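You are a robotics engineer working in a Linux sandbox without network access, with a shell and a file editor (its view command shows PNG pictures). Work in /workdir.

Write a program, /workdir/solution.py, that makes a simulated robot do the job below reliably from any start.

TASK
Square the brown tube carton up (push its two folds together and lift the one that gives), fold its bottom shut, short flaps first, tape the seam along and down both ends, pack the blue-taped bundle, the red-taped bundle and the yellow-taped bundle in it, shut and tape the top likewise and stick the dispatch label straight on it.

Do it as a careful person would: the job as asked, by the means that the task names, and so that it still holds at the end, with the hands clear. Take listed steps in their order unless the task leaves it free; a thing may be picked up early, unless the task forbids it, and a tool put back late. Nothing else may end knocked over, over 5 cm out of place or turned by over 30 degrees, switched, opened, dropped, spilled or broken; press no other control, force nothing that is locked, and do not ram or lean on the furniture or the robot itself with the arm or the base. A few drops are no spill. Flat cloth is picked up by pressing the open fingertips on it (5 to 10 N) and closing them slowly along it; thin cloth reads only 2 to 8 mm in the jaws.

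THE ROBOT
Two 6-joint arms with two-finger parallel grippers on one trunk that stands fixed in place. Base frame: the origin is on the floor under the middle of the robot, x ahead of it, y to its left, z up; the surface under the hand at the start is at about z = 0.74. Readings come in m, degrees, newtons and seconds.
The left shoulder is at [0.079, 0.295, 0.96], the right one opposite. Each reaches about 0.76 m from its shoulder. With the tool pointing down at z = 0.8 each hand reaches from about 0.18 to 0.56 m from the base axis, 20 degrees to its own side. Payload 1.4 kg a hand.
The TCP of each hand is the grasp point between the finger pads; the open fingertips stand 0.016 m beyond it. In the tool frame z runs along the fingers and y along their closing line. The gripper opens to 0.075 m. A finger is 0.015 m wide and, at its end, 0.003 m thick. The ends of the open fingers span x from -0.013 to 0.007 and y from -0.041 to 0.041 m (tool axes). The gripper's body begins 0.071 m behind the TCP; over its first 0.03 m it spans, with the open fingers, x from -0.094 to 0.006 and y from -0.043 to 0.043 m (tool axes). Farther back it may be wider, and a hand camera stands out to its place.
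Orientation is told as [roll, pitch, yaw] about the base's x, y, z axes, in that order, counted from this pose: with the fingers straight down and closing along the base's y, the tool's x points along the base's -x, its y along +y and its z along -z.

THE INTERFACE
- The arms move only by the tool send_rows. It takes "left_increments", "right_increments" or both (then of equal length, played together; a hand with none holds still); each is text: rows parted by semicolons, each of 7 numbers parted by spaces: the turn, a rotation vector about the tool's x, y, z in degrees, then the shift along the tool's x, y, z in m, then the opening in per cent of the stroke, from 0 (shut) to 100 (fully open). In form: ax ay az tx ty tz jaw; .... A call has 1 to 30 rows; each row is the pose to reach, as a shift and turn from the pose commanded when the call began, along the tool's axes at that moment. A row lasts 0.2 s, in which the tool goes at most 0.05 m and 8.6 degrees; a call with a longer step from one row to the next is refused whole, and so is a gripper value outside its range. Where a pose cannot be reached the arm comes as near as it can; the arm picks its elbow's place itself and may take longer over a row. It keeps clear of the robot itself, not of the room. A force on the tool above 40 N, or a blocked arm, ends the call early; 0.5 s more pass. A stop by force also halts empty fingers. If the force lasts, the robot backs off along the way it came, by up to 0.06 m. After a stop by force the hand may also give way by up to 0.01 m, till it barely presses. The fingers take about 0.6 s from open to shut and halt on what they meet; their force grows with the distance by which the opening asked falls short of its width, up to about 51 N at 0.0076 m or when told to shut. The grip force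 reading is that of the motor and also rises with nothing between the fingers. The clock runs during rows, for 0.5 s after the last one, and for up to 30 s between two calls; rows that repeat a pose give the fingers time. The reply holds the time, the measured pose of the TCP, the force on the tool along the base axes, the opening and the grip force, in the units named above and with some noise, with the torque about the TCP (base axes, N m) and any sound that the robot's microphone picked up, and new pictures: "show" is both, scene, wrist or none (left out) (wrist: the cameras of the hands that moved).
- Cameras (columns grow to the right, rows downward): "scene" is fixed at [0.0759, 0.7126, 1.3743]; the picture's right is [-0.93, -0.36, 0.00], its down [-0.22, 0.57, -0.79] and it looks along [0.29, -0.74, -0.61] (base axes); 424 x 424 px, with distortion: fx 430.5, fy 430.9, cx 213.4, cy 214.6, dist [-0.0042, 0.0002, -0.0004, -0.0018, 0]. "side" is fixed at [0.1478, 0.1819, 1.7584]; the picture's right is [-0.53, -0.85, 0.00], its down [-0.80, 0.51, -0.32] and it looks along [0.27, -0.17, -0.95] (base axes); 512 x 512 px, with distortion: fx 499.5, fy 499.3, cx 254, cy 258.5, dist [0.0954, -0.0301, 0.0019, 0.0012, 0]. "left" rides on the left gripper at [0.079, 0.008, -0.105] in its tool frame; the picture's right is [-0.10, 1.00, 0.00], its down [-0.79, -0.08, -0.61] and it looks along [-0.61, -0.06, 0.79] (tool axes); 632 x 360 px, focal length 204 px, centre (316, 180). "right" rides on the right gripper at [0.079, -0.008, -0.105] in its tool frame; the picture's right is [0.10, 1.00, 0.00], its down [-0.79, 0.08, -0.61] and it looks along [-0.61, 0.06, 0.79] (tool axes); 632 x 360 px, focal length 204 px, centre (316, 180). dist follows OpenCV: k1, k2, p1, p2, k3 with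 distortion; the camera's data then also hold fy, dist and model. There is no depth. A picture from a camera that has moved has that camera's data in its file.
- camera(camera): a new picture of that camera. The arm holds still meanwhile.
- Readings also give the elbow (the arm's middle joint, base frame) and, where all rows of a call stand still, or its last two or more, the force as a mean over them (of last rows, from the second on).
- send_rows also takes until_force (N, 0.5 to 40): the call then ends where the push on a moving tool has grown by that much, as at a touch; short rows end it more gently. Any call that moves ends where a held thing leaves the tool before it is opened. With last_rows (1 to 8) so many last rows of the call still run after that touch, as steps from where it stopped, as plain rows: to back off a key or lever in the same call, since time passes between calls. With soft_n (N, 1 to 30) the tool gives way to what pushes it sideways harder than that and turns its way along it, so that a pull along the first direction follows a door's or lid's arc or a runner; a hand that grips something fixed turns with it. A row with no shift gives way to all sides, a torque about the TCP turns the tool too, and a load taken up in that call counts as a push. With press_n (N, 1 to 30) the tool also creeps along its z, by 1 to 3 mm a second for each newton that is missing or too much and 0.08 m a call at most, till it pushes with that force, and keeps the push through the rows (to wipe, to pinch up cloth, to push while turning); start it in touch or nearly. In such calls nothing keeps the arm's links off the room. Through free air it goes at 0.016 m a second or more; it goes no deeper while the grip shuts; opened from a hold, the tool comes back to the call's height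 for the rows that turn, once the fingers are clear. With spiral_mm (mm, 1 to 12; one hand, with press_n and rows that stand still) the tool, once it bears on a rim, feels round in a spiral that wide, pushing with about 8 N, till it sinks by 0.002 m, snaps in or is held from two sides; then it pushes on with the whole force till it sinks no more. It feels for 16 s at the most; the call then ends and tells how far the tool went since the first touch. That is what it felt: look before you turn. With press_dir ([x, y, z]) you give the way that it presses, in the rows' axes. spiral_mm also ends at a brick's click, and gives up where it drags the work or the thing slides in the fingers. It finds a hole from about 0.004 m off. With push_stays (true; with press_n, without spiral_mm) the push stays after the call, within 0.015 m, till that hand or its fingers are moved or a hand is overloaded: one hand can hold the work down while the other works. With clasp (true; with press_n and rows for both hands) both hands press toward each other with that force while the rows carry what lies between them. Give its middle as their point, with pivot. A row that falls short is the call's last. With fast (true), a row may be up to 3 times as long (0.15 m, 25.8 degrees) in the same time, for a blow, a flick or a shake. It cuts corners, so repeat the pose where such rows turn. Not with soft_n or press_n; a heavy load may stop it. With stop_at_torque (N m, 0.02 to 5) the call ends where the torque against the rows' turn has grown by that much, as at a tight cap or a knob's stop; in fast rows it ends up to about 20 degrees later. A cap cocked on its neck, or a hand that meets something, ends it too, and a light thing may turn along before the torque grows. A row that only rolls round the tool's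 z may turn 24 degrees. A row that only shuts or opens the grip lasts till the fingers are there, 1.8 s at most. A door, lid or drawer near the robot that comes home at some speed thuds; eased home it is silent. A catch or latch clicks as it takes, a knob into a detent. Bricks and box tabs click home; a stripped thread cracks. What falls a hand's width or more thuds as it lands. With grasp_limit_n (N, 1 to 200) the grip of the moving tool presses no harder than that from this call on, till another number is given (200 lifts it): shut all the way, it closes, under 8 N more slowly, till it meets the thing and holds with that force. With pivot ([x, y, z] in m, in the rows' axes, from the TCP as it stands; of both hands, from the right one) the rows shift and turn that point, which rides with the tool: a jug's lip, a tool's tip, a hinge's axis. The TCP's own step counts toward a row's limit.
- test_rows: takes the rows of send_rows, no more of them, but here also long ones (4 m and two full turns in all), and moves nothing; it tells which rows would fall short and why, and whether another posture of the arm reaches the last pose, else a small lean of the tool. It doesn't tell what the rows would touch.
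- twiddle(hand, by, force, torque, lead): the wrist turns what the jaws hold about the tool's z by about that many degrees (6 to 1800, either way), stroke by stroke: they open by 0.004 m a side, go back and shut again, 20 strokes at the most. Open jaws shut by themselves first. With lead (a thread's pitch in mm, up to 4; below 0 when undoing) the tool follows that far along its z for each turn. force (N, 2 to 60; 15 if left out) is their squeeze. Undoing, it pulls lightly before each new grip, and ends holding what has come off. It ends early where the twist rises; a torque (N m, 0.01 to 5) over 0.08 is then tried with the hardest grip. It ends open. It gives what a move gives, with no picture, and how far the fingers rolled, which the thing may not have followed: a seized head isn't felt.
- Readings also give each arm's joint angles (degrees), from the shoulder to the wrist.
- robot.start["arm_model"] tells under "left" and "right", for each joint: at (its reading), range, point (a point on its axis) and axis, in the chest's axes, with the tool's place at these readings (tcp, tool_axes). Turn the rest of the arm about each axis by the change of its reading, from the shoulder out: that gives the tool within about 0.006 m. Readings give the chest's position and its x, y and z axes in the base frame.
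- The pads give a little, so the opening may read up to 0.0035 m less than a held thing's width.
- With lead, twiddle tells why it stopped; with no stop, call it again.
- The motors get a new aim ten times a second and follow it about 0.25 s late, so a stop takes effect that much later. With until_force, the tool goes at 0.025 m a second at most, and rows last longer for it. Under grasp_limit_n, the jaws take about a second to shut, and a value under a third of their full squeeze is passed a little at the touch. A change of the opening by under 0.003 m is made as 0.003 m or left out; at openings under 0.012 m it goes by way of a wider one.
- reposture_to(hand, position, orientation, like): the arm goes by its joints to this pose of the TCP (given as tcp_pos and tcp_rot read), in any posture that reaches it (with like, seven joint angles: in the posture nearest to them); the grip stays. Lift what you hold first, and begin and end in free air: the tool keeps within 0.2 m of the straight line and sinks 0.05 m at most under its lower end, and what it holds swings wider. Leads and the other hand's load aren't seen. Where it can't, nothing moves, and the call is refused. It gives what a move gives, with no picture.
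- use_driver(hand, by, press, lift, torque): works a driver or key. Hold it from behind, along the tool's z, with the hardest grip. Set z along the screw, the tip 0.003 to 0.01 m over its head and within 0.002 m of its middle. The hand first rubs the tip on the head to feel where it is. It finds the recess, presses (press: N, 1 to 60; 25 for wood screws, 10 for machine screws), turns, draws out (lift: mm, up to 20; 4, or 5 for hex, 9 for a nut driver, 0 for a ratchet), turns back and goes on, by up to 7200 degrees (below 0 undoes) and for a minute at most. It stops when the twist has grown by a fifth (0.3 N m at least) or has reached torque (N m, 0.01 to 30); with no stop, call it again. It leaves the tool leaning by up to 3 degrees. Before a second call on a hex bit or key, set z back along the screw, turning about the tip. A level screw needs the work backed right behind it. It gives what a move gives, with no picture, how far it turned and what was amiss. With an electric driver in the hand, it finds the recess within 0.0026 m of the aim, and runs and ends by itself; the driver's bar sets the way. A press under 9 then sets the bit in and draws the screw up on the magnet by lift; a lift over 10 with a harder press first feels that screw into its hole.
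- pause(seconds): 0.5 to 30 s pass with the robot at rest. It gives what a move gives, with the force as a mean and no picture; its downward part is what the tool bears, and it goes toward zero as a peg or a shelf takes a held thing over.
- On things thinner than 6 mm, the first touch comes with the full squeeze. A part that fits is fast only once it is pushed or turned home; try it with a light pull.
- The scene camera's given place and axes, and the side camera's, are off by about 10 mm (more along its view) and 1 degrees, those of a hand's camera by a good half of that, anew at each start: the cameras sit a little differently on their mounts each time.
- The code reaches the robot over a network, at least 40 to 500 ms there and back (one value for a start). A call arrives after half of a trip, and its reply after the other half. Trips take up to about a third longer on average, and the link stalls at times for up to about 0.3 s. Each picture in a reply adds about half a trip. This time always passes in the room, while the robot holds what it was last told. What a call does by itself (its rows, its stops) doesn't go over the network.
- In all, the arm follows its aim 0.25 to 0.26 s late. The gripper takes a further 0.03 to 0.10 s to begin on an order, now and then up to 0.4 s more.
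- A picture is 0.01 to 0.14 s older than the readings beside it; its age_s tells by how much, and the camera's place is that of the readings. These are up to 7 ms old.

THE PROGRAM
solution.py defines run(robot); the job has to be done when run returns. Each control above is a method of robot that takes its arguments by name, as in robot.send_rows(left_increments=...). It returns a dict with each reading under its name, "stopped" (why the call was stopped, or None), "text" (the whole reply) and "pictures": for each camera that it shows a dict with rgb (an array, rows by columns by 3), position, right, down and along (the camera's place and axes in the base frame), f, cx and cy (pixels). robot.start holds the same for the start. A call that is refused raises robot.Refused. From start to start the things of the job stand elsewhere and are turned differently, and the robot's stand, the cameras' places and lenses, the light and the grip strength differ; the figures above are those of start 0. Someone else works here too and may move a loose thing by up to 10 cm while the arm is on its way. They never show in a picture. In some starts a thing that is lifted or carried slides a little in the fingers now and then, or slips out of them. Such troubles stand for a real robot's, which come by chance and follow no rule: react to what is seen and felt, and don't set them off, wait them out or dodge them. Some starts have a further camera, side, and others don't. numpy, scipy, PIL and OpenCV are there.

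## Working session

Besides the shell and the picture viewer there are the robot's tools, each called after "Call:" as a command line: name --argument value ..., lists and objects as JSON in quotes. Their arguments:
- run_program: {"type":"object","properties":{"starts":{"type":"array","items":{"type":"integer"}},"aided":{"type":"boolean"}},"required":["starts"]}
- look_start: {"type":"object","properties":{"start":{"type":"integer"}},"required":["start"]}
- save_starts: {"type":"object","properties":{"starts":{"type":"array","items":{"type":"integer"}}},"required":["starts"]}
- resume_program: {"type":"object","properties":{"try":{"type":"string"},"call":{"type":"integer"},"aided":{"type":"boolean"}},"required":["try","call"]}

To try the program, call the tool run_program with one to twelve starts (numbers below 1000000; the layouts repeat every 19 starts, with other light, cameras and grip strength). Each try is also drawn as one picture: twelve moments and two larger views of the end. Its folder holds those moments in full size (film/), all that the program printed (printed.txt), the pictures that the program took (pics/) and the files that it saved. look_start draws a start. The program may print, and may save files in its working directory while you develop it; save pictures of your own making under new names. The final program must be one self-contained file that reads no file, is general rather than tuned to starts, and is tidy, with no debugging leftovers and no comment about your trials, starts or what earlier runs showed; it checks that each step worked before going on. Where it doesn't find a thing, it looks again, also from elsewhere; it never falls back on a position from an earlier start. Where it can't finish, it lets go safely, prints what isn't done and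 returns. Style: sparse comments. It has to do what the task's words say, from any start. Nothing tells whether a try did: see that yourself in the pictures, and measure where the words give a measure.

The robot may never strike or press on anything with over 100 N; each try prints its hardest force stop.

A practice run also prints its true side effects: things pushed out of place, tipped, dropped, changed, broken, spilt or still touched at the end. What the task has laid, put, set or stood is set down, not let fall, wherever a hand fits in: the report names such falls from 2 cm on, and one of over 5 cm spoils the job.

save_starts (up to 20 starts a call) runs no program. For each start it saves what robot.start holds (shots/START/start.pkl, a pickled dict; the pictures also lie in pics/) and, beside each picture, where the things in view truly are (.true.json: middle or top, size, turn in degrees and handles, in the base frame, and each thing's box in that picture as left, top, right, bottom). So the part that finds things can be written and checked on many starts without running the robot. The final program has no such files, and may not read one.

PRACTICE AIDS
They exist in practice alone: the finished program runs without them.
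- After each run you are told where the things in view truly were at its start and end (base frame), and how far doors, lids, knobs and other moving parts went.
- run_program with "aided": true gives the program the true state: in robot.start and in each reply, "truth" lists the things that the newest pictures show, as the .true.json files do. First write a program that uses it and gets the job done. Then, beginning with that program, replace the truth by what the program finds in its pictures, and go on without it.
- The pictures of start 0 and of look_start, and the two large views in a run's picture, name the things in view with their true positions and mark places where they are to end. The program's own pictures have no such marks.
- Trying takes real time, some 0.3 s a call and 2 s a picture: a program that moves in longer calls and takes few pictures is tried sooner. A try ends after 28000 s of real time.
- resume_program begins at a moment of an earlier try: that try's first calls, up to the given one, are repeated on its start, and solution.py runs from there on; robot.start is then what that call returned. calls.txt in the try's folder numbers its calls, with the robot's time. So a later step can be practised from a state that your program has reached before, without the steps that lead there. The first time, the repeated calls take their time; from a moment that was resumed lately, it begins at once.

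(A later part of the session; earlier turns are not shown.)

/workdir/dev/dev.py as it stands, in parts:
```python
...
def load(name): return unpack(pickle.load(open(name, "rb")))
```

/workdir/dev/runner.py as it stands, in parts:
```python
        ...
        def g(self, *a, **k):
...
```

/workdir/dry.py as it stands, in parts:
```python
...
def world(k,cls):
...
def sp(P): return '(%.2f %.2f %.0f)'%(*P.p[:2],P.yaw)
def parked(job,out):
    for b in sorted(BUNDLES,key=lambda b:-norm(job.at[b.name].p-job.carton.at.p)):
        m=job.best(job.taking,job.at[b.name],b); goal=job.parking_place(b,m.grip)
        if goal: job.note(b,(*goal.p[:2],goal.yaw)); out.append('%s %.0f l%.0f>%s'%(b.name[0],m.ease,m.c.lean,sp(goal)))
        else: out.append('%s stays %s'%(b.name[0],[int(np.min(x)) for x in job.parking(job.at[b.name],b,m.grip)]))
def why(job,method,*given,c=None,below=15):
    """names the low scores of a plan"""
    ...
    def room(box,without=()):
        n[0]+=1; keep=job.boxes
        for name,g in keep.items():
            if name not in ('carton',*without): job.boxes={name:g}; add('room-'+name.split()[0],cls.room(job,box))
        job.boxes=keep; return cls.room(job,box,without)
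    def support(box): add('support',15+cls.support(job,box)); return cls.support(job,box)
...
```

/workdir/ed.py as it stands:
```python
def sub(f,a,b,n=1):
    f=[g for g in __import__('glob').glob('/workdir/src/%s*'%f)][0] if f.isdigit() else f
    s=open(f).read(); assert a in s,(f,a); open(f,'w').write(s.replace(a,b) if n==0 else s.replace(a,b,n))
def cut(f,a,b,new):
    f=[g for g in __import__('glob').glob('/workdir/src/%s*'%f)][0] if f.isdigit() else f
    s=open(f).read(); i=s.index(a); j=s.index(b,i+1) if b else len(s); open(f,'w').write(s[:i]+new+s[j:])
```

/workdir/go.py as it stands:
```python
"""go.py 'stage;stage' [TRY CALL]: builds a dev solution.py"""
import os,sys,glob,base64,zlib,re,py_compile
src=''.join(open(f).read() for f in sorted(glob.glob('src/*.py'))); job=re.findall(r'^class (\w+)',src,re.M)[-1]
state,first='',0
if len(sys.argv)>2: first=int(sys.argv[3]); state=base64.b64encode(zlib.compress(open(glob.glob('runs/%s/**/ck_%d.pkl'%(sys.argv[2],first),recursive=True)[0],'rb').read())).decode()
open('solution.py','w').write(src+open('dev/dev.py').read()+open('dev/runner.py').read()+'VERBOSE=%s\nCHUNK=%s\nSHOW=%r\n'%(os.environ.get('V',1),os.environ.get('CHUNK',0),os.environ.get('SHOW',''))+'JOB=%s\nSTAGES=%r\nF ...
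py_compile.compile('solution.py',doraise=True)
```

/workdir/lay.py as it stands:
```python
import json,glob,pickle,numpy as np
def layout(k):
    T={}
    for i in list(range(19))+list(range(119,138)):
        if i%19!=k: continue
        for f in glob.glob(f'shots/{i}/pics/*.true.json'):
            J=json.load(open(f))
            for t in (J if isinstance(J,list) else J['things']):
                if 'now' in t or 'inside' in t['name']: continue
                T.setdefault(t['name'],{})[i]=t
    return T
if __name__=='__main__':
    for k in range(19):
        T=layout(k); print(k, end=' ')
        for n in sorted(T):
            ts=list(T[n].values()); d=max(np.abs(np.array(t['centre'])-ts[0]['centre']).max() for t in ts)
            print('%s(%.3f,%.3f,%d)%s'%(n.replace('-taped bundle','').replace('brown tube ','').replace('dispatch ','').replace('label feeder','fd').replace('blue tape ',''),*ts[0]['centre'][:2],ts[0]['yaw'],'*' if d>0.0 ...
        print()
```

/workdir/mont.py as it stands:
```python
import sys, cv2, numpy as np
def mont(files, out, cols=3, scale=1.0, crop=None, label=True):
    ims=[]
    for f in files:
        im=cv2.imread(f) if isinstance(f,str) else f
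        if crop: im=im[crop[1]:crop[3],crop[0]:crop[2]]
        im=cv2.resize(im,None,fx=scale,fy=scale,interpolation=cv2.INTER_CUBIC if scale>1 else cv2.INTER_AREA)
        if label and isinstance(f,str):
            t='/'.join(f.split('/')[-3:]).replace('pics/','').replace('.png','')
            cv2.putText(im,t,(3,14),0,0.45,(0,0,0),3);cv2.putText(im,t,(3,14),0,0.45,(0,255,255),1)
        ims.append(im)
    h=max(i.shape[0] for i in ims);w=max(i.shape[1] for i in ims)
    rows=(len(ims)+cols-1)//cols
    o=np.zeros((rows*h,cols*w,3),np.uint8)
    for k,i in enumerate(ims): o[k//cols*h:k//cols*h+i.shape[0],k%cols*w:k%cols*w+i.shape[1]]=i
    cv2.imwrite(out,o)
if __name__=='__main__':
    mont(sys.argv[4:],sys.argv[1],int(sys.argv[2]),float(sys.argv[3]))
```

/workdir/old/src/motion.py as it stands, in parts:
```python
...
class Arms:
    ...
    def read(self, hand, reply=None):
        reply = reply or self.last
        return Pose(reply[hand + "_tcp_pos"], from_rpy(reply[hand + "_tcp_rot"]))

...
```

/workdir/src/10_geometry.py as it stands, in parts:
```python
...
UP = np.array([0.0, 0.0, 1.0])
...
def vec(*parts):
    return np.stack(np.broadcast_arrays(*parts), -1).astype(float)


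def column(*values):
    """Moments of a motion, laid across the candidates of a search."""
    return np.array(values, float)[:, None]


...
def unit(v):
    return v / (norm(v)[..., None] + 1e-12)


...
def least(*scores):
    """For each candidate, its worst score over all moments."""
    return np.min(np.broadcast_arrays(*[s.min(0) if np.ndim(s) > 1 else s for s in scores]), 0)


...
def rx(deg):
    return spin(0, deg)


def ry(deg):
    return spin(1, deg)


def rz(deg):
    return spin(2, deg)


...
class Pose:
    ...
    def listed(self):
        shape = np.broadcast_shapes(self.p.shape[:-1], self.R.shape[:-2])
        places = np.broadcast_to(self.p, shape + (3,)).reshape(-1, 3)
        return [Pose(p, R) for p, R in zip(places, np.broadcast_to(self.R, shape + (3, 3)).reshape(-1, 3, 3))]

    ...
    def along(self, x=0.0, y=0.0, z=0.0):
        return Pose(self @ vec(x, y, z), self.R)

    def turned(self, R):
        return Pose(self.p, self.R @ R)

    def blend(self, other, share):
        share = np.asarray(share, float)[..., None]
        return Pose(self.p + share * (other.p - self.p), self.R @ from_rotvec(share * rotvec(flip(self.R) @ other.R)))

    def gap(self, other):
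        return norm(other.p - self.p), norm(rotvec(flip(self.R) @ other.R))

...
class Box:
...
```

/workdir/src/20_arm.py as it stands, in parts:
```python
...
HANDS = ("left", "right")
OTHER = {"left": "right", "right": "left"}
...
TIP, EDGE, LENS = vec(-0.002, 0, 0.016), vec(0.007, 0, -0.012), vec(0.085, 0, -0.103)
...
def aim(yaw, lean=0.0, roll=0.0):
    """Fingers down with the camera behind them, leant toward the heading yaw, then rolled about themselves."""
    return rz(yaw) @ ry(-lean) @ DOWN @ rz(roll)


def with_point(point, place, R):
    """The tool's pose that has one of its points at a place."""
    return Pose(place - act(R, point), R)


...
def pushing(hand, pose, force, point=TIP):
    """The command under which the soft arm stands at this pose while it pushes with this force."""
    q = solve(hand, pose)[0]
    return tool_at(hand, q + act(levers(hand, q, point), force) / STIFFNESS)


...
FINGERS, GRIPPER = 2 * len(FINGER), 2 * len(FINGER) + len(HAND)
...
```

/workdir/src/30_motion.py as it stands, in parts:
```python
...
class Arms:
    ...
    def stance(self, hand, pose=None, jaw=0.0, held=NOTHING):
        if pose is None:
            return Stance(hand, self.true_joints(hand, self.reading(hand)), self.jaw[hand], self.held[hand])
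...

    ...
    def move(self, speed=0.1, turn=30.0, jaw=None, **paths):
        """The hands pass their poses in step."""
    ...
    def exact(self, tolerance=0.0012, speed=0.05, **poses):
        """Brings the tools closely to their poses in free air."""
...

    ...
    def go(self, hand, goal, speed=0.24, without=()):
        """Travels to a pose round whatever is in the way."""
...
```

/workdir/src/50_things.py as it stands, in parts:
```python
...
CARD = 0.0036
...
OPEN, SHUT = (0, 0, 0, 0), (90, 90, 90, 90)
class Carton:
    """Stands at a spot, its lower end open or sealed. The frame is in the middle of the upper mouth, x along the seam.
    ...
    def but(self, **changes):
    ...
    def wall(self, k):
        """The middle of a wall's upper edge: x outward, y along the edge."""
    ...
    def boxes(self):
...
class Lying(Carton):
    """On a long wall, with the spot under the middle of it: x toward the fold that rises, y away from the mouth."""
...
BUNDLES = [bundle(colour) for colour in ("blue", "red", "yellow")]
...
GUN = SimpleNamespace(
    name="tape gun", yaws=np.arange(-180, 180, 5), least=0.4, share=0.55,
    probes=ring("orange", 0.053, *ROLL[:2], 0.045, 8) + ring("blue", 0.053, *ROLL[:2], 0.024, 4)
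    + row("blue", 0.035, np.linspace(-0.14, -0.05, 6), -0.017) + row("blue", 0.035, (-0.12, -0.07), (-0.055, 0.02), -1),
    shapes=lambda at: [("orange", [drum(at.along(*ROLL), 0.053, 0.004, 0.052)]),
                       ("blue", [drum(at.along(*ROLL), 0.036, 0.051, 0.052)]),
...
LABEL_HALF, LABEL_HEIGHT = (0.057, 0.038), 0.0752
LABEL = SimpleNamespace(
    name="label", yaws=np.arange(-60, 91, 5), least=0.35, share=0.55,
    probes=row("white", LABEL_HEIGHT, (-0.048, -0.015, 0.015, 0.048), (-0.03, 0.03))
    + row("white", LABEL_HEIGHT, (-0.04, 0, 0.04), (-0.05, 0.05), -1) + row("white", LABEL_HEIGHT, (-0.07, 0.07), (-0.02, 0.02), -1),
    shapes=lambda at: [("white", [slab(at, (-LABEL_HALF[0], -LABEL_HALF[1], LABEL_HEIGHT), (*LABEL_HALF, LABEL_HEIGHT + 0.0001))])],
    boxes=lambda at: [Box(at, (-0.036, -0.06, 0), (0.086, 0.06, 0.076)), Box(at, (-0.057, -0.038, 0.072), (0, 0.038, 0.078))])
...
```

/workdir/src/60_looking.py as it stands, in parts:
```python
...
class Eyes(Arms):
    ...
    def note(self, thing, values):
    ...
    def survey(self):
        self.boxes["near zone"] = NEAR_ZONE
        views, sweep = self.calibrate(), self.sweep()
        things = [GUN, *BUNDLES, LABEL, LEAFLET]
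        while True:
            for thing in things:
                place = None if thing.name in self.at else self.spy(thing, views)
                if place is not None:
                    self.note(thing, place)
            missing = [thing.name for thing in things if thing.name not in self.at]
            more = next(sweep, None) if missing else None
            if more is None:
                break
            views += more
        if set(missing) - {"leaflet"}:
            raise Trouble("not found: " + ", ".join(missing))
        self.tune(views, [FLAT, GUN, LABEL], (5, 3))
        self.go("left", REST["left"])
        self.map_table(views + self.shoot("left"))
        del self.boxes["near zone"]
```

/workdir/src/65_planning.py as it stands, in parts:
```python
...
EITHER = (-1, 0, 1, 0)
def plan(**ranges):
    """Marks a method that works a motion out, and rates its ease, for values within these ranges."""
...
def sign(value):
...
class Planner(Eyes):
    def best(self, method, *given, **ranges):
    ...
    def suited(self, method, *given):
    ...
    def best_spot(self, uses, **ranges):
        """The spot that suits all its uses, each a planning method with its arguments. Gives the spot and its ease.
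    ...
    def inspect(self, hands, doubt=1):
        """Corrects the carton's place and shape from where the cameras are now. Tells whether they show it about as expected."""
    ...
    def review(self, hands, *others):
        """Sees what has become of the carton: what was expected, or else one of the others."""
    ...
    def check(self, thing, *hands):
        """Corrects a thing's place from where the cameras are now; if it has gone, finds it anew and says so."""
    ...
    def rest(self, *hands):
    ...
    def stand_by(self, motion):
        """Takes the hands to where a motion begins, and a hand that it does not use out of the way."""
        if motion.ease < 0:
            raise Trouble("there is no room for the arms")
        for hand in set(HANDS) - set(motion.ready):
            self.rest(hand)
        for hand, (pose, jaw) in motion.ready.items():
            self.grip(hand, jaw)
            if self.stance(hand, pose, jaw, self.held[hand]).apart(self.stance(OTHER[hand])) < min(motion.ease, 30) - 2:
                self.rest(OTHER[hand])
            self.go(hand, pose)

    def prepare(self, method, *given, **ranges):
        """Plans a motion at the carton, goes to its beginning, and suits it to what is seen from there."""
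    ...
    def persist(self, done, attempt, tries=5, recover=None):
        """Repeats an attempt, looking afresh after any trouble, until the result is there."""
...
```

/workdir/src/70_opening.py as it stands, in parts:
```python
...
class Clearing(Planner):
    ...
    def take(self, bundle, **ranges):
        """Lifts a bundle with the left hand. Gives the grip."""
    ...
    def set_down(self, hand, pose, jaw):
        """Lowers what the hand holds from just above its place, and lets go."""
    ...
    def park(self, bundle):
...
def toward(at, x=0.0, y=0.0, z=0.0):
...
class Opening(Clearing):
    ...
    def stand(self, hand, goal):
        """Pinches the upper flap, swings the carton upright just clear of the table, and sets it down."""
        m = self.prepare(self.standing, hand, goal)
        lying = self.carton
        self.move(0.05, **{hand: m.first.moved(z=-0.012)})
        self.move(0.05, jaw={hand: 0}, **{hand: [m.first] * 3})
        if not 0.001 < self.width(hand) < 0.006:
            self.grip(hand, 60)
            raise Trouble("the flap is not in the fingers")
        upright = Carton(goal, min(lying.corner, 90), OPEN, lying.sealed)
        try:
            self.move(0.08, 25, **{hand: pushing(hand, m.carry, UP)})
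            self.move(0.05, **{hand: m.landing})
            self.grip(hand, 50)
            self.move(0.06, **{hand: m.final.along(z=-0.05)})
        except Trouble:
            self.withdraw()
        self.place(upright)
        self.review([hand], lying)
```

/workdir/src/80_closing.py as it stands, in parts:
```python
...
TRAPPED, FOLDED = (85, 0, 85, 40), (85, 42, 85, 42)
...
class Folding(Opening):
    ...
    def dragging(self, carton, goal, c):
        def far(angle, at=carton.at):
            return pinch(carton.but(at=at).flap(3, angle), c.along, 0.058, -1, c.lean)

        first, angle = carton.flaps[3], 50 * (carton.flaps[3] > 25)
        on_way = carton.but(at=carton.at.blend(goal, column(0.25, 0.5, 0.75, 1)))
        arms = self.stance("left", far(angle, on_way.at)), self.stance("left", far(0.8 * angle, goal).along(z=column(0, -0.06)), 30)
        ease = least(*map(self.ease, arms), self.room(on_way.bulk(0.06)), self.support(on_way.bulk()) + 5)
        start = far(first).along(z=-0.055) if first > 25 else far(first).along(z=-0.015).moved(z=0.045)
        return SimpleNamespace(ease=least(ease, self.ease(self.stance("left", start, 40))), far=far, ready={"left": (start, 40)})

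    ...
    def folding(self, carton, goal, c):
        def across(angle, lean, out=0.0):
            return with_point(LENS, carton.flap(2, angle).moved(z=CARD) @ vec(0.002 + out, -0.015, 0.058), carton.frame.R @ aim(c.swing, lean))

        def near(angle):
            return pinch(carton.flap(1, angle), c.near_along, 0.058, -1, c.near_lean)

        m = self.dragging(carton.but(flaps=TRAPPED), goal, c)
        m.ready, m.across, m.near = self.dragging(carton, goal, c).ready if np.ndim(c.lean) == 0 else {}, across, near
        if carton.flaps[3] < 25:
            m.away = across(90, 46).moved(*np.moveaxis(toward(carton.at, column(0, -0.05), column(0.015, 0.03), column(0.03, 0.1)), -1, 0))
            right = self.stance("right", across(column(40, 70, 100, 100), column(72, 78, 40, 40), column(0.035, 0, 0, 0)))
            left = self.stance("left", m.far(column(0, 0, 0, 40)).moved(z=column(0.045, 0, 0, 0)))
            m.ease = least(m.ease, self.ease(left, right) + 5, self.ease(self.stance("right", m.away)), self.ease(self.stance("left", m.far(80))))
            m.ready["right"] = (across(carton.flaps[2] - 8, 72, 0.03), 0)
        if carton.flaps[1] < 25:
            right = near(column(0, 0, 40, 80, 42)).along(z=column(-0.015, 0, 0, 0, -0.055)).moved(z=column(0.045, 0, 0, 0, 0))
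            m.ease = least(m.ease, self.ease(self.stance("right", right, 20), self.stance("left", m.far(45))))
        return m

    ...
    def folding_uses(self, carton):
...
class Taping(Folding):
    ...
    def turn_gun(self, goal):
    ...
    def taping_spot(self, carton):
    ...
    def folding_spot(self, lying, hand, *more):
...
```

```bash
cd /workdir; ./lg | cut -c1-170
```

```text
 363 == close
 363   spot (0.490 -0.075 148.5) 43 7.9s
 363 FOLD (0.490 -0.075 148.5)  t=575
 363   plan folding 9 [lean=74.5 along=0.0889 swing=-0.0556 near_lean=85.2 near_along=0.0777] 0.8s
 364     L[274 401 986.6] f[ 0.   0.1 -0.8] w30.0 b(296 533 758 47) car(328 4 871 -92) bb1 bt1 fb0 lb58 lt-0 lw90 rb48 rt-0 lab(685 -300 815 -90) r(363 569 758 46) y(398 
 370   inspect True C(0.414 -0.001 86.2) c90 f[56  1 53  1] share [0.81] n 319 true(0.328 0.004 0.871 -92.0)
 371     L[500 82 977.9] f[ 0.1 -0.4 -0.2] w30.0 ft1
 372     L[501 82 975.8] f[-1.5  0.9  0.2] w2.6 
 373     L[502 82 977.3] f[-0.1  0.7  0.2] w2.6 car(329 8 872 -93)
 374     R[405 87 891.7] f[ 0.3  0.9 -6.1] w0.0 lb135 rb96
 375     L[466 87 961.5] f[ 0.1 -0.7 -5.8] w2.6 bb40
 376     R[371 32 1003.4] f[-0.3 -0.7  1.2] w0.0 lb86 rb86
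 377     L[459 88 956.6] f[-1.5  1.3 -1.8] w2.6 car(326 8 871 -93) bb48
 378     L[458 86 956.4] f[-1.1  0.8 -2.1] w2.6 
 378 FOLD_NEAR namespace(ease=np.fl  t=616
 379     R[371 32 1003.8] f[-0.2 -0.6  1. ] w30.0 
 381     R[326 -73 979.3] f[0.4 0.9 0.2] w30.0 
 382     R[327 -73 977.8] f[0.3 1.1 0.5] w2.6 
 383     R[327 -74 978.2] f[ 0.3 -0.1  1.8] w2.6 
 385     R[369 -76 958.0] f[1.3 2.1 0.6] w2.6 fb51
 386     R[364 -76 964.1] f[0.7 1.5 0.5] w2.6 fb43
 387     R[364 -76 963.8] f[0.7 1.8 0.7] w22.4 fb39
 388     R[363 -131 965.2] f[-0.  -0.7  0.6] w22.4 
 388 DRAG namespace(ease=np.fl (0.490 -0.075 148.5)  t=638
 390     L[432 4 954.6] f[ 0.2  0.  -2.6] w2.6 car(439 -140 871 -32) bb51
 391     L[434 5 954.6] f[ 0.4 -0.  -2.7] w2.6 
 394   inspect True C(0.485 -0.072 147.3) c92 f[86 41 85 52] share [0.84] n 395 true(0.439 -0.140 0.871 -32.0)
 395     L[434 13 963.2] f[-0.2 -0.1  0.2] w2.6 car(433 -138 872 -33) bb42
 396     L[434 13 962.9] f[-0.3 -0.   0.3] w22.8 bb38
 397     L[384 31 978.4] f[-2.   0.7  0.6] w22.8 
 400   inspect True C(0.480 -0.071 146.3) c92 f[86 40 85 38] share [0.89] n 493 true(0.434 -0.137 0.871 -33.0)
 400   plan taping 31 [lean=-5.08 astride_swing=1.97 astride_lean=48.9 aside_at=0.0205 aside_swing=33.4 aside_lean=61] 0.9s
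 400 == tape
 400 TAPE   t=653
 400   plan taping 31 [lean=-5.08 astride_swing=1.97 astride_lean=48.9 aside_at=0.0205 aside_swing=33.4 aside_lean=61] 0.9s
 400   plan wielding -66 [lean=-5.08] 0.0s
 400   spot (0.437 -0.450 59.0) 60 6.0s
 400 TURN_GUN (0.437 -0.450 59.0)  t=653
 400   plan turning 60 [along=-0.062 lean=10] 0.1s
 402     R[273 -402 985.8] f[-0.  -0.1  0.7] w52.5 gun(493 -498 769 5)
 406   check tape gun True (0.495 -0.504 4.5) true(0.493 -0.498 0.769 5.0)
 407     R[441 -526 756.6] f[ 0.1  0.  -1.5] w52.5 fee(711 -300 777 -90)
 408     R[440 -526 747.3] f[ 0.2 -0.  -1.5] w52.5 
 409     R[439 -526 747.3] f[ 0.2 -0.1 -1.3] w21.8 
 410     R[440 -527 774.1] f[-0.   0.1 -0.4] w21.8 gun(494 -499 794 4)
 411     R[424 -509 773.8] f[ 0.1  0.4 -0.6] w21.8 gun(437 -452 794 59)
 411 LAY_GUN (0.437 -0.450 59.0) (-0.062 -0.017 180.0)  t=682
 412     R[422 -510 755.0] f[ 0.2  0.1 -2.1] w21.8 gun(436 -450 776 59)
 413     R[421 -509 747.3] f[ 0.4  0.4 -1.2] w21.8 gun(435 -450 769 59)
 414     R[421 -510 747.8] f[ 0.5  0.4 -1.3] w52.8 
 415     R[422 -506 806.8] f[0.1 0.3 1.5] w52.8 
 418   check tape gun True (0.439 -0.446 58.2) true(0.435 -0.450 0.769 59.0)
 418   plan wielding 71 [lean=-5.08] 0.0s
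 422   check tape gun True (0.432 -0.456 58.0) true(0.435 -0.450 0.769 59.0)
 423     R[414 -518 754.9] f[-0.1 -0.  -0.6] w52.8 bea(145 480 744 180) hol(72 542 756 180)
 424     R[414 -517 745.0] f[ 0.   0.1 -0.9] w52.8 
 425     R[413 -516 746.0] f[-0.2 -0.4  0.8] w52.8 
 426     R[414 -517 746.2] f[-0.1 -0.3  0.4] w21.8 
 427     R[415 -518 772.9] f[-0.5 -0.2  0.5] w21.8 gun(437 -452 794 58)
 427   plan taping 32 [lean=-5.08 astride_swing=0.931 astride_lean=45.2 aside_at=0.0181 aside_swing=25.8 aside_lean=58.9] 0.4s
 430     L[274 400 985.8] f[-0.2 -0.1  1.1] w74.6 gun(627 -166 1073 -26)
 435   inspect True C(0.480 -0.067 145.7) c91 f[86 39 85 39] share [0.83] n 431 true(0.434 -0.137 0.871 -33.0)
 436     L[411 -21 987.1] f[-0.4  0.7  0.4] w74.6 
 437     L[407 -17 960.7] f[-0.   0.1 -5.6] w74.6 bb52 fb54 lb88
 438     L[405 -16 946.5] f[ 0.4 -0.3 -8.7] w56.8 bb67 fb70 rb88
 439     L[405 -15 936.6] f[  0.1  -0.1 -10.5] w43.6 bb79 fb80 lb89
 440     L[403 -14 923.6] f[  0.3  -0.1 -13.4] w33.3 bb90 fb90 rb90
 441     L[402 -12 919.7] f[  1.9  -1.3 -19.8] w26.7 
 442     R[590 -116 1082.8] f[-0.2  0.6 -1. ] w21.8 gun(600 -149 1024 -26)
   <443 send_rows> heard: rip, rip
   <444 send_rows> heard: rip, rip
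 444     R[482 -43 1139.9] f[-0.1  0.5 -5.4] w21.8 gun(495 -77 1086 -28)
 445     L[410 -18 971.9] f[-0.5  0.7  1.2] w26.1 
 446     L[501 -2 958.9] f[-0.7  1.6  1.4] w0.0 
   <447 send_rows> heard: rip
 447     L[504 -0 920.5] f[ -0.5   0.2 -19.4] w0.0 
   <448 send_rows> heard: rip, rip, rip, rip
 449     R[249 115 1048.9] f[ 0.4 -0.4 -0.1] w21.8 gun(276 65 1024 -32)
   <450 send_rows> heard: rip, rip, rip
 450     R[259 111 1000.5] f[ 5.7 -2.  -2.3] w21.8 gun(283 61 978 -31)
   <451 send_rows> heard: snap
 451     R[319 68 1062.5] f[ 7.2  0.  -1.3] w21.8 gun(333 29 1015 -29)
 452     R[278 97 1061.2] f[ 1.   0.2 -0.9] w21.8 gun(294 56 1011 -29)
 453     L[499 -5 970.0] f[-0.5  1.7  0.3] w0.0 
 457 LAY_GUN (0.432 -0.456 58.0) (-0.061 -0.017 -0.0)  t=798
 458     R[417 -517 754.4] f[ 0.1  0.2 -1.7] w21.8 gun(438 -452 775 57)
 459     R[416 -519 747.6] f[-0.4  0.1 -1.1] w21.8 gun(438 -452 770 58)
 460     R[414 -517 746.2] f[ 0.1 -0.  -1.1] w52.8 
 461     R[413 -517 805.7] f[-0.  -0.2  0.4] w52.8 
 464   check tape gun True (0.436 -0.457 57.1) true(0.438 -0.452 0.769 57.0)
 467   inspect True C(0.479 -0.067 147.0) c90 f[90 90 90 91] share [0.86] n 421 true(0.434 -0.136 0.871 -32.0)
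 467 END t=803 cpu=20
```

```bash
cd /workdir; ls runs/101_start5/pics | tail -8; ls runs/101_start5/film | tail -4; f=$(ls runs/101_start5/pics/*.png | tail -3); python3 mont.py v/m.png 3 1.0 $f
```

```text
517_side.json
517_side.png
518_left.json
518_left.png
519_scene.json
519_scene.png
520_side.json
520_side.png
08_761s.png
09_802s.png
10_805s.png
11_805s.png
```

View /workdir/v/m.png

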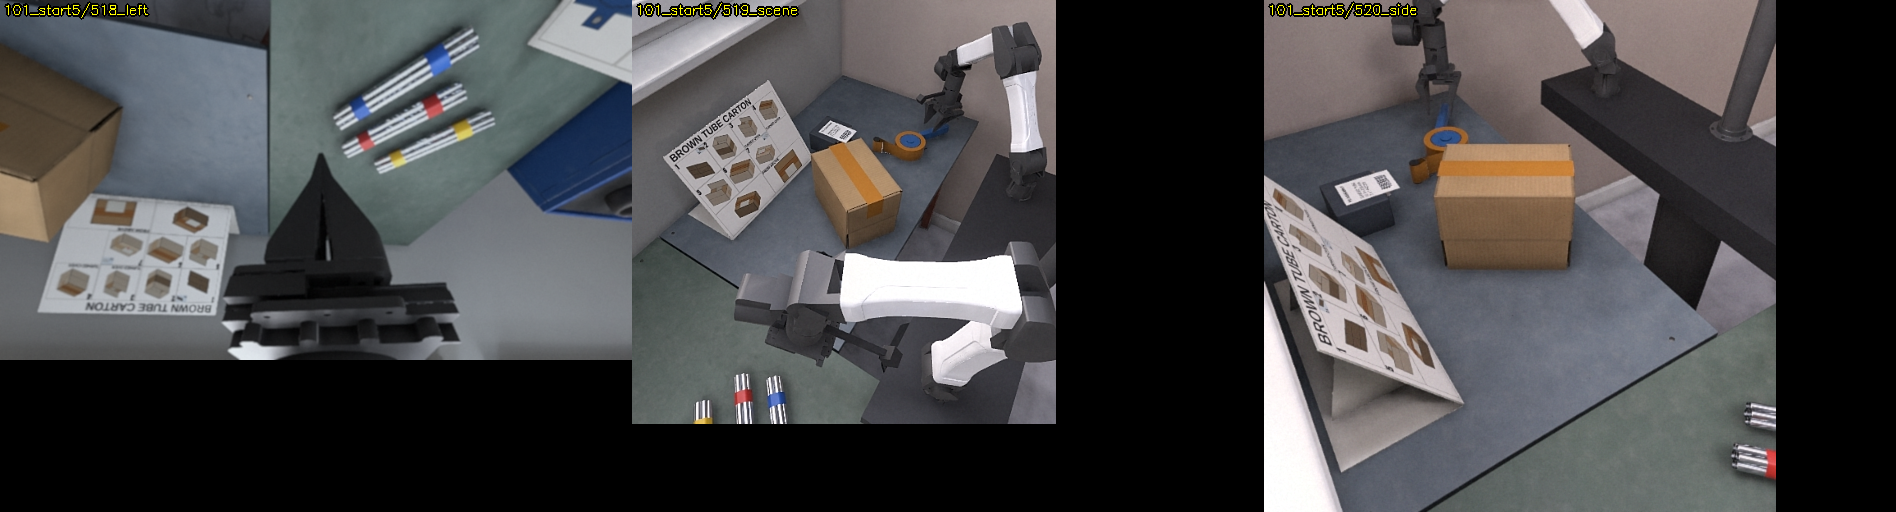

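```bash
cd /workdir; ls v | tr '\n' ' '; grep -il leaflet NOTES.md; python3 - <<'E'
import cv2
a=cv2.imread('runs/101_start5/pics/519_scene.png')[70:250,20:200]; b=cv2.imread('runs/101_start5/pics/518_left.png')[180:330,30:250][::-1,::-1]
a=cv2.resize(a,None,fx=4,fy=4,interpolation=cv2.INTER_CUBIC); b=cv2.resize(b,None,fx=4.8,fy=4.8,interpolation=cv2.INTER_CUBIC)
import numpy as np
cv2.imwrite('v/m.png',np.hstack([a,b[:720]]))
E
```

```text
a.png a.txt b.png b.txt c.png layouts.png m.png n.png NOTES.md
```

View /workdir/v/m.png

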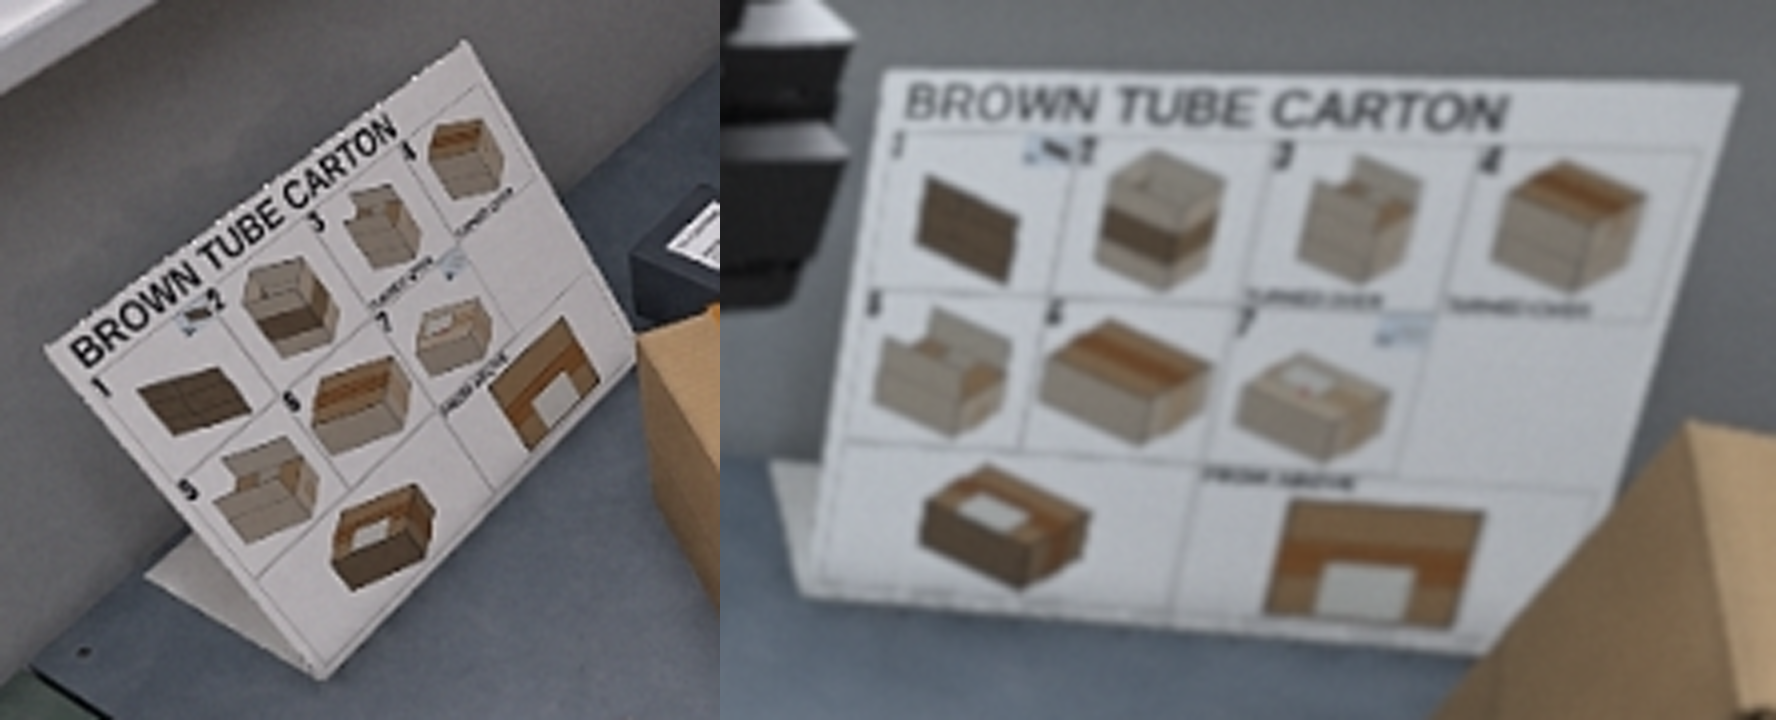

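```bash
cd /workdir; cat > src/90_packing.py <<'E'


# ---------------------------------------------------------------- turning the carton over

class Turning(Taping):
    @plan(swing=(-35, 10, 50), left_lean=(25, 50, 70), right_lean=(30, 55, 72))
    def shifting(self, carton, goal, c):
        def tip(hand, at, out=0.0):
            k, R = (3, aim(180 + c.swing, c.left_lean)) if hand == "left" else (1, aim(180, c.right_lean))
            return carton.but(at=at).wall(k) @ with_point(TIP, vec(0.004 + out, 0, -0.025), R)

        jaws, on_way = {"left": 0, "right": 90}, carton.at.blend(goal, column(0, 0.33, 0.66, 1))
        arms = [self.stance(hand, tip(hand, on_way, column(0.03, 0, 0, 0.03)), jaws[hand]) for hand in HANDS]
        bulk = carton.but(at=carton.at.blend(goal, column(0.33, 0.66, 1))).bulk()
        return SimpleNamespace(ease=least(self.ease(*arms), self.room(bulk), self.support(bulk) + 5), tip=tip,
                               ready={hand: (tip(hand, carton.at, 0.03), jaws[hand]) for hand in HANDS})

    def shift(self, goal):
        """Slides the shut carton along between one fingertip on its far wall and two on its near wall."""
        m = self.prepare(self.shifting, goal)
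        at = self.carton.at
        on_way = at.blend(goal, np.array([0, *np.linspace(0, 1, 7), 1]))
        pull = 3.0 * self.carton.sealed * unit(goal.p - at.p) * column(0, *[1] * 7, 0)
        self.move(0.06, **{hand: m.tip(hand, at, 0.004) for hand in HANDS})
        self.move(0.05, 20, **{hand: pushing(hand, m.tip(hand, on_way), pull + toward(on_way, y=3 if hand == "left" else -3)) for hand in HANDS})
        self.move(0.05, **{hand: [m.tip(hand, goal), m.tip(hand, goal, 0.03)] for hand in HANDS})
        self.place(self.carton.but(at=goal))
        self.review(HANDS, self.carton.but(at=at))

    @plan(swing=(-20, 10, 50), left_lean=(50, 65, 78), camera=EITHER, right_lean=(40, 55, 68))
    def toppling(self, carton, c):
        foot = carton.wall(3).along(CARD / 2, 0, -carton.height)

        def left(angle, height, out=0.0):
            return with_point(TIP, foot.turned(ry(angle)) @ vec(out, 0, height), foot.R @ aim(180 + c.swing, c.left_lean, 90 * sign(c.camera)))

        def right(angle, out=0.0):
            return with_point(TIP, foot.turned(ry(angle)) @ vec(-0.167 - out, 0, 0.155), foot.R @ ry(0.3 * angle) @ aim(0, c.right_lean))

        lying = Lying(carton.at.turned(rz(180)).along(y=0.2), 90, OPEN, True)
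        lefts = left(column(0, 20, 45, 80, 82), column(0.045, 0.045, 0.15, 0.155, 0.24), column(0.03, 0, 0, 0, 0))
        ease = least(self.ease(self.stance("left", lefts), self.stance("right", right(column(0, 20, 45, 45, 45), column(0.03, 0, 0, 0, 0)), 90)),
                     self.room(Box(foot, (-0.17, -0.125, 0), (0.185, 0.125, 0.17))), self.room(Box(foot, (-0.1, -0.125, 0.1), (0.12, 0.125, 0.25))),
                     self.support(Box(foot, (0, -0.11, 0), (0.185, 0.11, 0))) + 5)
        return SimpleNamespace(ease=ease, left=left, right=right, lying=lying, ready={"left": (left(0, 0.045, 0.03), 0), "right": (right(0, 0.03), 90)})

    def topple(self):
        """The right hand tips the carton over; the left first stops its foot, then catches it and lets it down."""
        m, upright = self.prepare(self.toppling), self.carton
        first = vec(0, 5, 10, 15, 20)
        self.move(0.05, left=m.left(0, 0.045, 0.003), right=m.right(0, 0.004))
        self.move(0.05, left=m.left(first, 0.045), right=m.right(first))
        self.move(0.12, left=[m.left(20, 0.045, 0.02), m.left(45, 0.15)])
        self.move(0.05, right=m.right(vec(25, 30, 35, 40, 45)))
        self.move(0.06, left=[m.left(vec(55, 65), 0.15), m.left(vec(72, 80), 0.155), m.left(82, 0.24)])
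        self.place(m.lying)
        self.review(HANDS, upright)

    def lay_down(self):
        carton = self.carton

        def uses(at):
            lying = Lying(at.turned(rz(180)).along(y=0.2), 90, OPEN, True)
            return [(self.toppling, carton.but(at=at)), (self.grasping, lying, "right")]

        ease = min(self.best(*use).ease for use in uses(carton.at))
        if ease < 10:
            goal, better = self.best_spot(lambda at: uses(at) + [(self.shifting, carton, at)], x=(0.3, 0.43, 0.6), y=(-0.32, -0.13, 0.1), yaw=(140, 178, 215))
            if better > ease + 5:
                return self.shift(goal)
        self.topple()

    def turn_over(self):
        self.persist(lambda: isinstance(self.carton, Lying), self.lay_down)


# ---------------------------------------------------------------- packing

# The hand's way in: along and across the carton, its height over the table, its tilt across and its share of the lean.
WAY_IN = np.array([(-0.015, 0, 0.265, 0, 1), (-0.015, 0, 0.225, 0, 1), (0.004, 0, 0.215, 0, 0.75), (0.002, 0, 0.185, 0, 0), (0, 0, 0.13, 0, 0),
                   (0, 0.02, 0.09, 8, 0), (0, 0.044, 0.055, 17, 0), (0, 0.044, 0.036, 17, 0)])


class Packing(Turning):
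    @plan(lean=(10, 20, 24))
    def packing(self, carton, c):
        def put(slot, along, across, height, tilt, share):
            return carton.at @ Pose(vec(along, slot * across, height), rx(slot * tilt) @ aim(180, share * c.lean))

        arms = [self.stance("left", put(slot, *way.T[..., None])) for slot, way in ((1, WAY_IN[[0, 2, 3, 7]]), (-1, WAY_IN[6:]))]
        return SimpleNamespace(ease=least(*map(self.ease, arms)), put=put, ready={"left": (put(0, *WAY_IN[0]), 0)})

    def put_in(self, bundle, slot):
        if self.best(self.taking, self.at[bundle.name], bundle, lean=(0, 0, 0)).ease < 5:
            self.park(bundle)
        self.take(bundle, lean=(0, 0, 0))
        m = self.prepare(self.packing)
        way = m.put(slot, *WAY_IN.T).listed()
        self.move(0.06, left=way[:-1])
        self.set_down("left", way[-1], 62)
        self.move(0.1, left=[way[-1].along(z=-0.04), m.put(0, 0, 0, vec(0.14, 0.2, 0.245), 0, vec(0, 0.25, 0.75))])

    def pack(self):
        for bundle, slot in zip(BUNDLES, (1, -1, 0)):
            self.put_in(bundle, slot)


# ---------------------------------------------------------------- labelling

class Labelling(Packing):
    @plan(swing=(-15, 0, 15), lean=(58, 70, 78), camera=EITHER, end=EITHER, along=(-0.03, 0, 0.03, 8), pad_yaw=(-150, 0, 150, 0.5), pad_lean=(10, 35, 55))
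    def labelling(self, carton, hand, c):
        grip = with_point(TIP, vec(0.012 - LABEL_HALF[0], 0, LABEL_HEIGHT), aim(c.swing, c.lean, 90 * sign(c.camera)))
        place = carton.frame @ Pose(vec(c.along, 0.04, CARD / 2), rz(90 + 90 * sign(c.end)))

        def taken(back=0.0, up=0.0):
            return self.at[LABEL.name].along(-back, 0, up) @ grip

        def laid(ahead, up):
            return place @ with_point(TIP, vec(0.007 - LABEL_HALF[0] + ahead, 0, up), aim(c.swing, c.lean - 5, 90 * sign(c.camera)))

        def pad(along, up, across=0.0):
            return place @ with_point(TIP, vec(along, across, up), aim(c.pad_yaw, c.pad_lean))

        taking = self.stance(hand, taken(column(0.05, 0, 0.05), column(0.015, 0, 0.07)), 35)
        laying = self.stance(hand, laid(column(0.02, 0, -0.06), column(0.09, 0.006, 0.04)))
        padding = self.stance(OTHER[hand], pad(0.03, column(0.1, 0, 0)), 40)
        ease = least(self.ease(taking, avoid=[carton.bulk()], without=[LABEL.name]), self.ease(laying, padding),
                     5 + self.ease(self.stance(OTHER[hand], pad(column(-0.05, 0.05), 0), 70)), 10 + laying.gap(carton.bulk(), FINGERS))
        return SimpleNamespace(ease=ease, taken=taken, laid=laid, pad=pad, place=place, ready={hand: (taken(0.05, 0.015), 35)})

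    def stick(self):
        hand = max(HANDS, key=lambda hand: self.best(self.labelling, self.carton, hand).ease)
        other, m = OTHER[hand], self.best(self.labelling, self.carton, hand)
        self.stand_by(m)
        self.check(LABEL, hand)
        self.exact(**{hand: m.taken()})
        self.grip(hand, 0)
        self.move(0.06, **{hand: m.taken(vec(0.01, 0.05, 0.07), vec(0.015, 0.07, 0.12))})
        self.go(hand, m.laid(0.02, 0.09), 0.15)
        self.grip(other, 40)
        self.go(other, m.pad(0.03, 0.1))
        self.inspect(HANDS)
        m = self.suited(self.labelling, self.carton, hand, m.c)
        self.move(0.04, **{hand: m.laid(vec(0.017, 0.012, 0.006, 0), vec(0.06, 0.04, 0.02, 0.006))})
        self.move(0.06, **{other: [m.pad(0.025, 0.03), m.pad(0.025, 0.004), pushing(other, m.pad(0.025, 0), -5 * UP)]})
        self.grip(hand, 20)
        self.move(0.04, **{hand: m.laid(vec(-0.03, -0.06), vec(0.012, 0.04))})
        self.rest(hand)
        self.wipe(other, m)

    def wipe(self, hand, m):
        for jaw in (40, 75):
            self.move(0.06, jaw={hand: jaw}, **{hand: [m.pad(0.02, 0.01), m.pad(0.02, 0.003)]})
            self.move(0.05, **{hand: [pushing(hand, m.pad(vec(0.02, 0.05, -0.05), 0), -5 * UP), m.pad(-0.05, 0.012)]})
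        self.move(0.08, **{hand: m.pad(-0.03, 0.09)})
        self.inspect([hand])

    def finish(self):
        self.rest()
        if self.at[GUN.name].gap(self.home)[1] > 5:
            self.turn_gun(self.home)
        self.rest()
E
python3 - <<'E'
from ed import *
sub('65','''            self.grip(hand, jaw)
            if self.stance(hand, pose, jaw''','''            jaw = self.jaw[hand] if self.load[hand][0] else jaw
            self.grip(hand, jaw)
            if self.stance(hand, pose, jaw''')
sub('60','''        del self.boxes["near zone"]''','''        del self.boxes["near zone"]
        self.home = self.at[GUN.name]''')
sub('70','''        upright = Carton(goal, min(lying.corner, 90), OPEN, lying.sealed)''','''        upright = Carton(goal, min(lying.corner, 90), OPEN, lying.sealed)''')
sub('80','-0.055','-0.061',0)
s=open('src/80_closing.py').read().replace('along(z=-0.061)','along(z=-0.055)').replace('0, 0, 0, -0.061))','0, 0, 0, -0.055))'); open('src/80_closing.py','w').write(s)
E
grep -n "0.061" src/80_closing.py | cut -c1-120
cat > t3.py <<'E'
from dry import *
from multiprocessing import Pool
def one(k):
    t=time.time(); job=world(k,Labelling); out=[]; parked(job,out); c=job.carton; out=[]; home=job.at[GUN.name]
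    def show(name,at,e,uses):
        out.append('%s %s %.0f'%(name,sp(at),e))
        if e<LOWEST: out.extend('\n    '+w for w in [why(job,*x) for x in uses] if float(w.split()[1])<LOWEST); out.append('\n ')
    squ=lambda at:[(job.cracking,c.but(at=at)),(job.squaring,c.but(at=at)),(job.grasping,c.but(at=at,corner=88),'right')]
    if min(job.best(job.cracking,c).ease,job.best(job.squaring,c).ease)<12:
        goal,e=job.best_spot(lambda at:squ(at)+[(job.sliding,c,at)],x=(0.25,c.at.p[0],0.6),y=(-0.25,c.at.p[1],0.35),yaw=(c.at.yaw-50,c.at.yaw,c.at.yaw+50)); show('sq',goal,e,squ(goal)+[(job.sliding,c,goal)]); c=c.but(at=goal)
    c=c.but(corner=88)
    for sealed in (False,True):
        job.place(c); more=[job.packing]*sealed
        at,e=job.folding_spot(c,'right',*more); u=Carton(at,sealed=sealed); show('fold',at,e,job.folding_uses(u)+[(job.standing,c,'right',at)]+[(m,u) for m in more])
        job.place(u); at,e=job.taping_spot(u); v=u.but(at=at,flaps=FOLDED); show('tape',at,e,[(job.taping,v),(job.dragging,u.but(flaps=TRAPPED),at)])
        job.place(v); g=job.at[GUN.name]
        if job.best(job.wielding,g).ease<8:
            goal,e=job.best_spot(lambda goal:[(job.turning,g,goal),(job.wielding,goal)],x=(0.22,g.p[0],0.7),y=(-0.65,g.p[1],0),yaw=(20,65,150)); show('gun',goal,e,[(job.turning,g,goal),(job.wielding,goal)]); job.note(GUN,(*goal.p[:2],goal.yaw))
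        v=v.but(flaps=SHUT); job.place(v)
        if not sealed:
            ly=lambda at:Lying(at.turned(rz(180)).along(y=0.2),90,OPEN,True); uses=lambda at:[(job.toppling,v.but(at=at)),(job.grasping,ly(at),'right'),(job.shifting,v,at)]
            at,e=job.best_spot(uses,x=(0.3,0.43,0.6),y=(-0.32,-0.13,0.1),yaw=(140,178,215)); show('topple',at,e,uses(at)); c=ly(at)
    hand=max(HANDS,key=lambda h:job.best(job.labelling,v,h).ease); show('label '+hand,v.at,job.best(job.labelling,v,hand).ease,[(job.labelling,v,hand)])
    show('back',home,job.best(job.turning,job.at[GUN.name],home).ease,[(job.turning,job.at[GUN.name],home)])
    return '%d '%k+' '.join(out)+' %.0fs'%(time.time()-t)
LOWEST=10
if __name__=='__main__':
    for s in Pool(2).imap(one,[int(a) for a in sys.argv[1:]] or range(19)): print(s,flush=True)
E
export OMP_NUM_THREADS=1; time python3 t3.py 5 10; python3 go.py 'job.__dict__.update(home=spot(0.493,-0.498,5));turn_over;job.stand_up(job.packing);pack;close;tape;stick;finish' 101_start5 467
```

```text
152:UP_THE_END = np.array([(-0.134, -0.061, 75, 5, 0), (-0.134, -0.005, 75, 5, 0), (-0.131, 0.009, 75, 3, 3), (-0.122, 0
154:DOWN_THE_END = np.array([(0.128, 0, 30, 0, 1), (0.126, -0.006, 30, -2, 0), (0.124, -0.012, 30, -5, 0), (0.124, -0.02
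155:CUT = np.array([(0.124, -0.061, 44, -5, 0), (0.124, -0.061, 57, -5, 0)])
158:def gun_grip(backward, lean, along=-0.061):
237:        early = self.stance("right", gun(column(-0.175, -0.134, -0.122, -0.03), column(0, -0.061, 0.013, 0.013), col
238:        late = self.stance("right", gun(column(-0.03, 0.04, 0.128, 0.134, 0.134, 0.165), column(0.013, 0.013, 0.013,
255:        self.move(0.08, right=[m.gun(-0.16, -0.061, 75), m.gun(-0.142, -0.061, 75)])
5 sq (0.48 -0.06 -95) 12 fold (0.38 0.05 88) 18 tape (0.52 -0.10 144) 34 gun (0.45 -0.48 65) 71 topple (0.46 -0.13 180) 50 fold (0.41 0.03 79) 3 
    folding 2 [lean=62.7 along=0.0835 swing=1.12 near_lean=74.8 near_along=0.089] 2:Lq6@1=2 4:Lq6@0=8 6:Lq4@1=-51 6:Lreach@1=-1 8:Lq4@0=-24 8:Lreach@0=7 9:apart@3=-3 9:Lq4@0=-2 11:Lq4@0=2 12:Rq5@3=14 
  tape (0.48 -0.06 149) 23 label right (0.48 -0.06 149) 27 back (0.49 -0.50 5) 58 78s
10 sq (0.35 0.17 -95) 12 fold (0.36 0.02 83) 19 tape (0.36 -0.17 119) 22 gun (0.28 -0.49 59) 56 topple (0.34 -0.12 178) 6 
    shifting 6 [swing=41.9 left_lean=54.2 right_lean=30] 1:Lreach@0=6 1:R.20-trunk3@0=6 2:room-leaflet@0=13 
  fold (0.37 -0.02 71) 2 
    folding 1 [lean=62.4 along=0.0849 swing=0.711 near_lean=69.1 near_along=0.0892] 2:Lq6@1=1 4:Lq6@0=7 6:Lq4@1=-48 6:Lreach@1=1 8:Lq4@0=-22 8:Lreach@0=9 9:apart@3=-3 9:Lq4@0=-2 11:Lq4@0=1 12:Rq5@3=8 12:R.24-trunk3@1=6 
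  tape (0.36 -0.16 115) 17 label right (0.36 -0.16 115) -12 
    labelling -12 [swing=-1.53 lean=58 camera=0.393 end=-0.0666 along=0.0267 pad_yaw=121 pad_lean=32.8] 1:R.10-avoid0@0=-12 2:Rq4@2=-12 3:Lreach@0=-17 
  back (0.34 -0.50 5) 49 80s
real	1m20.061s
user	2m18.529s
sys	0m16.339s
```

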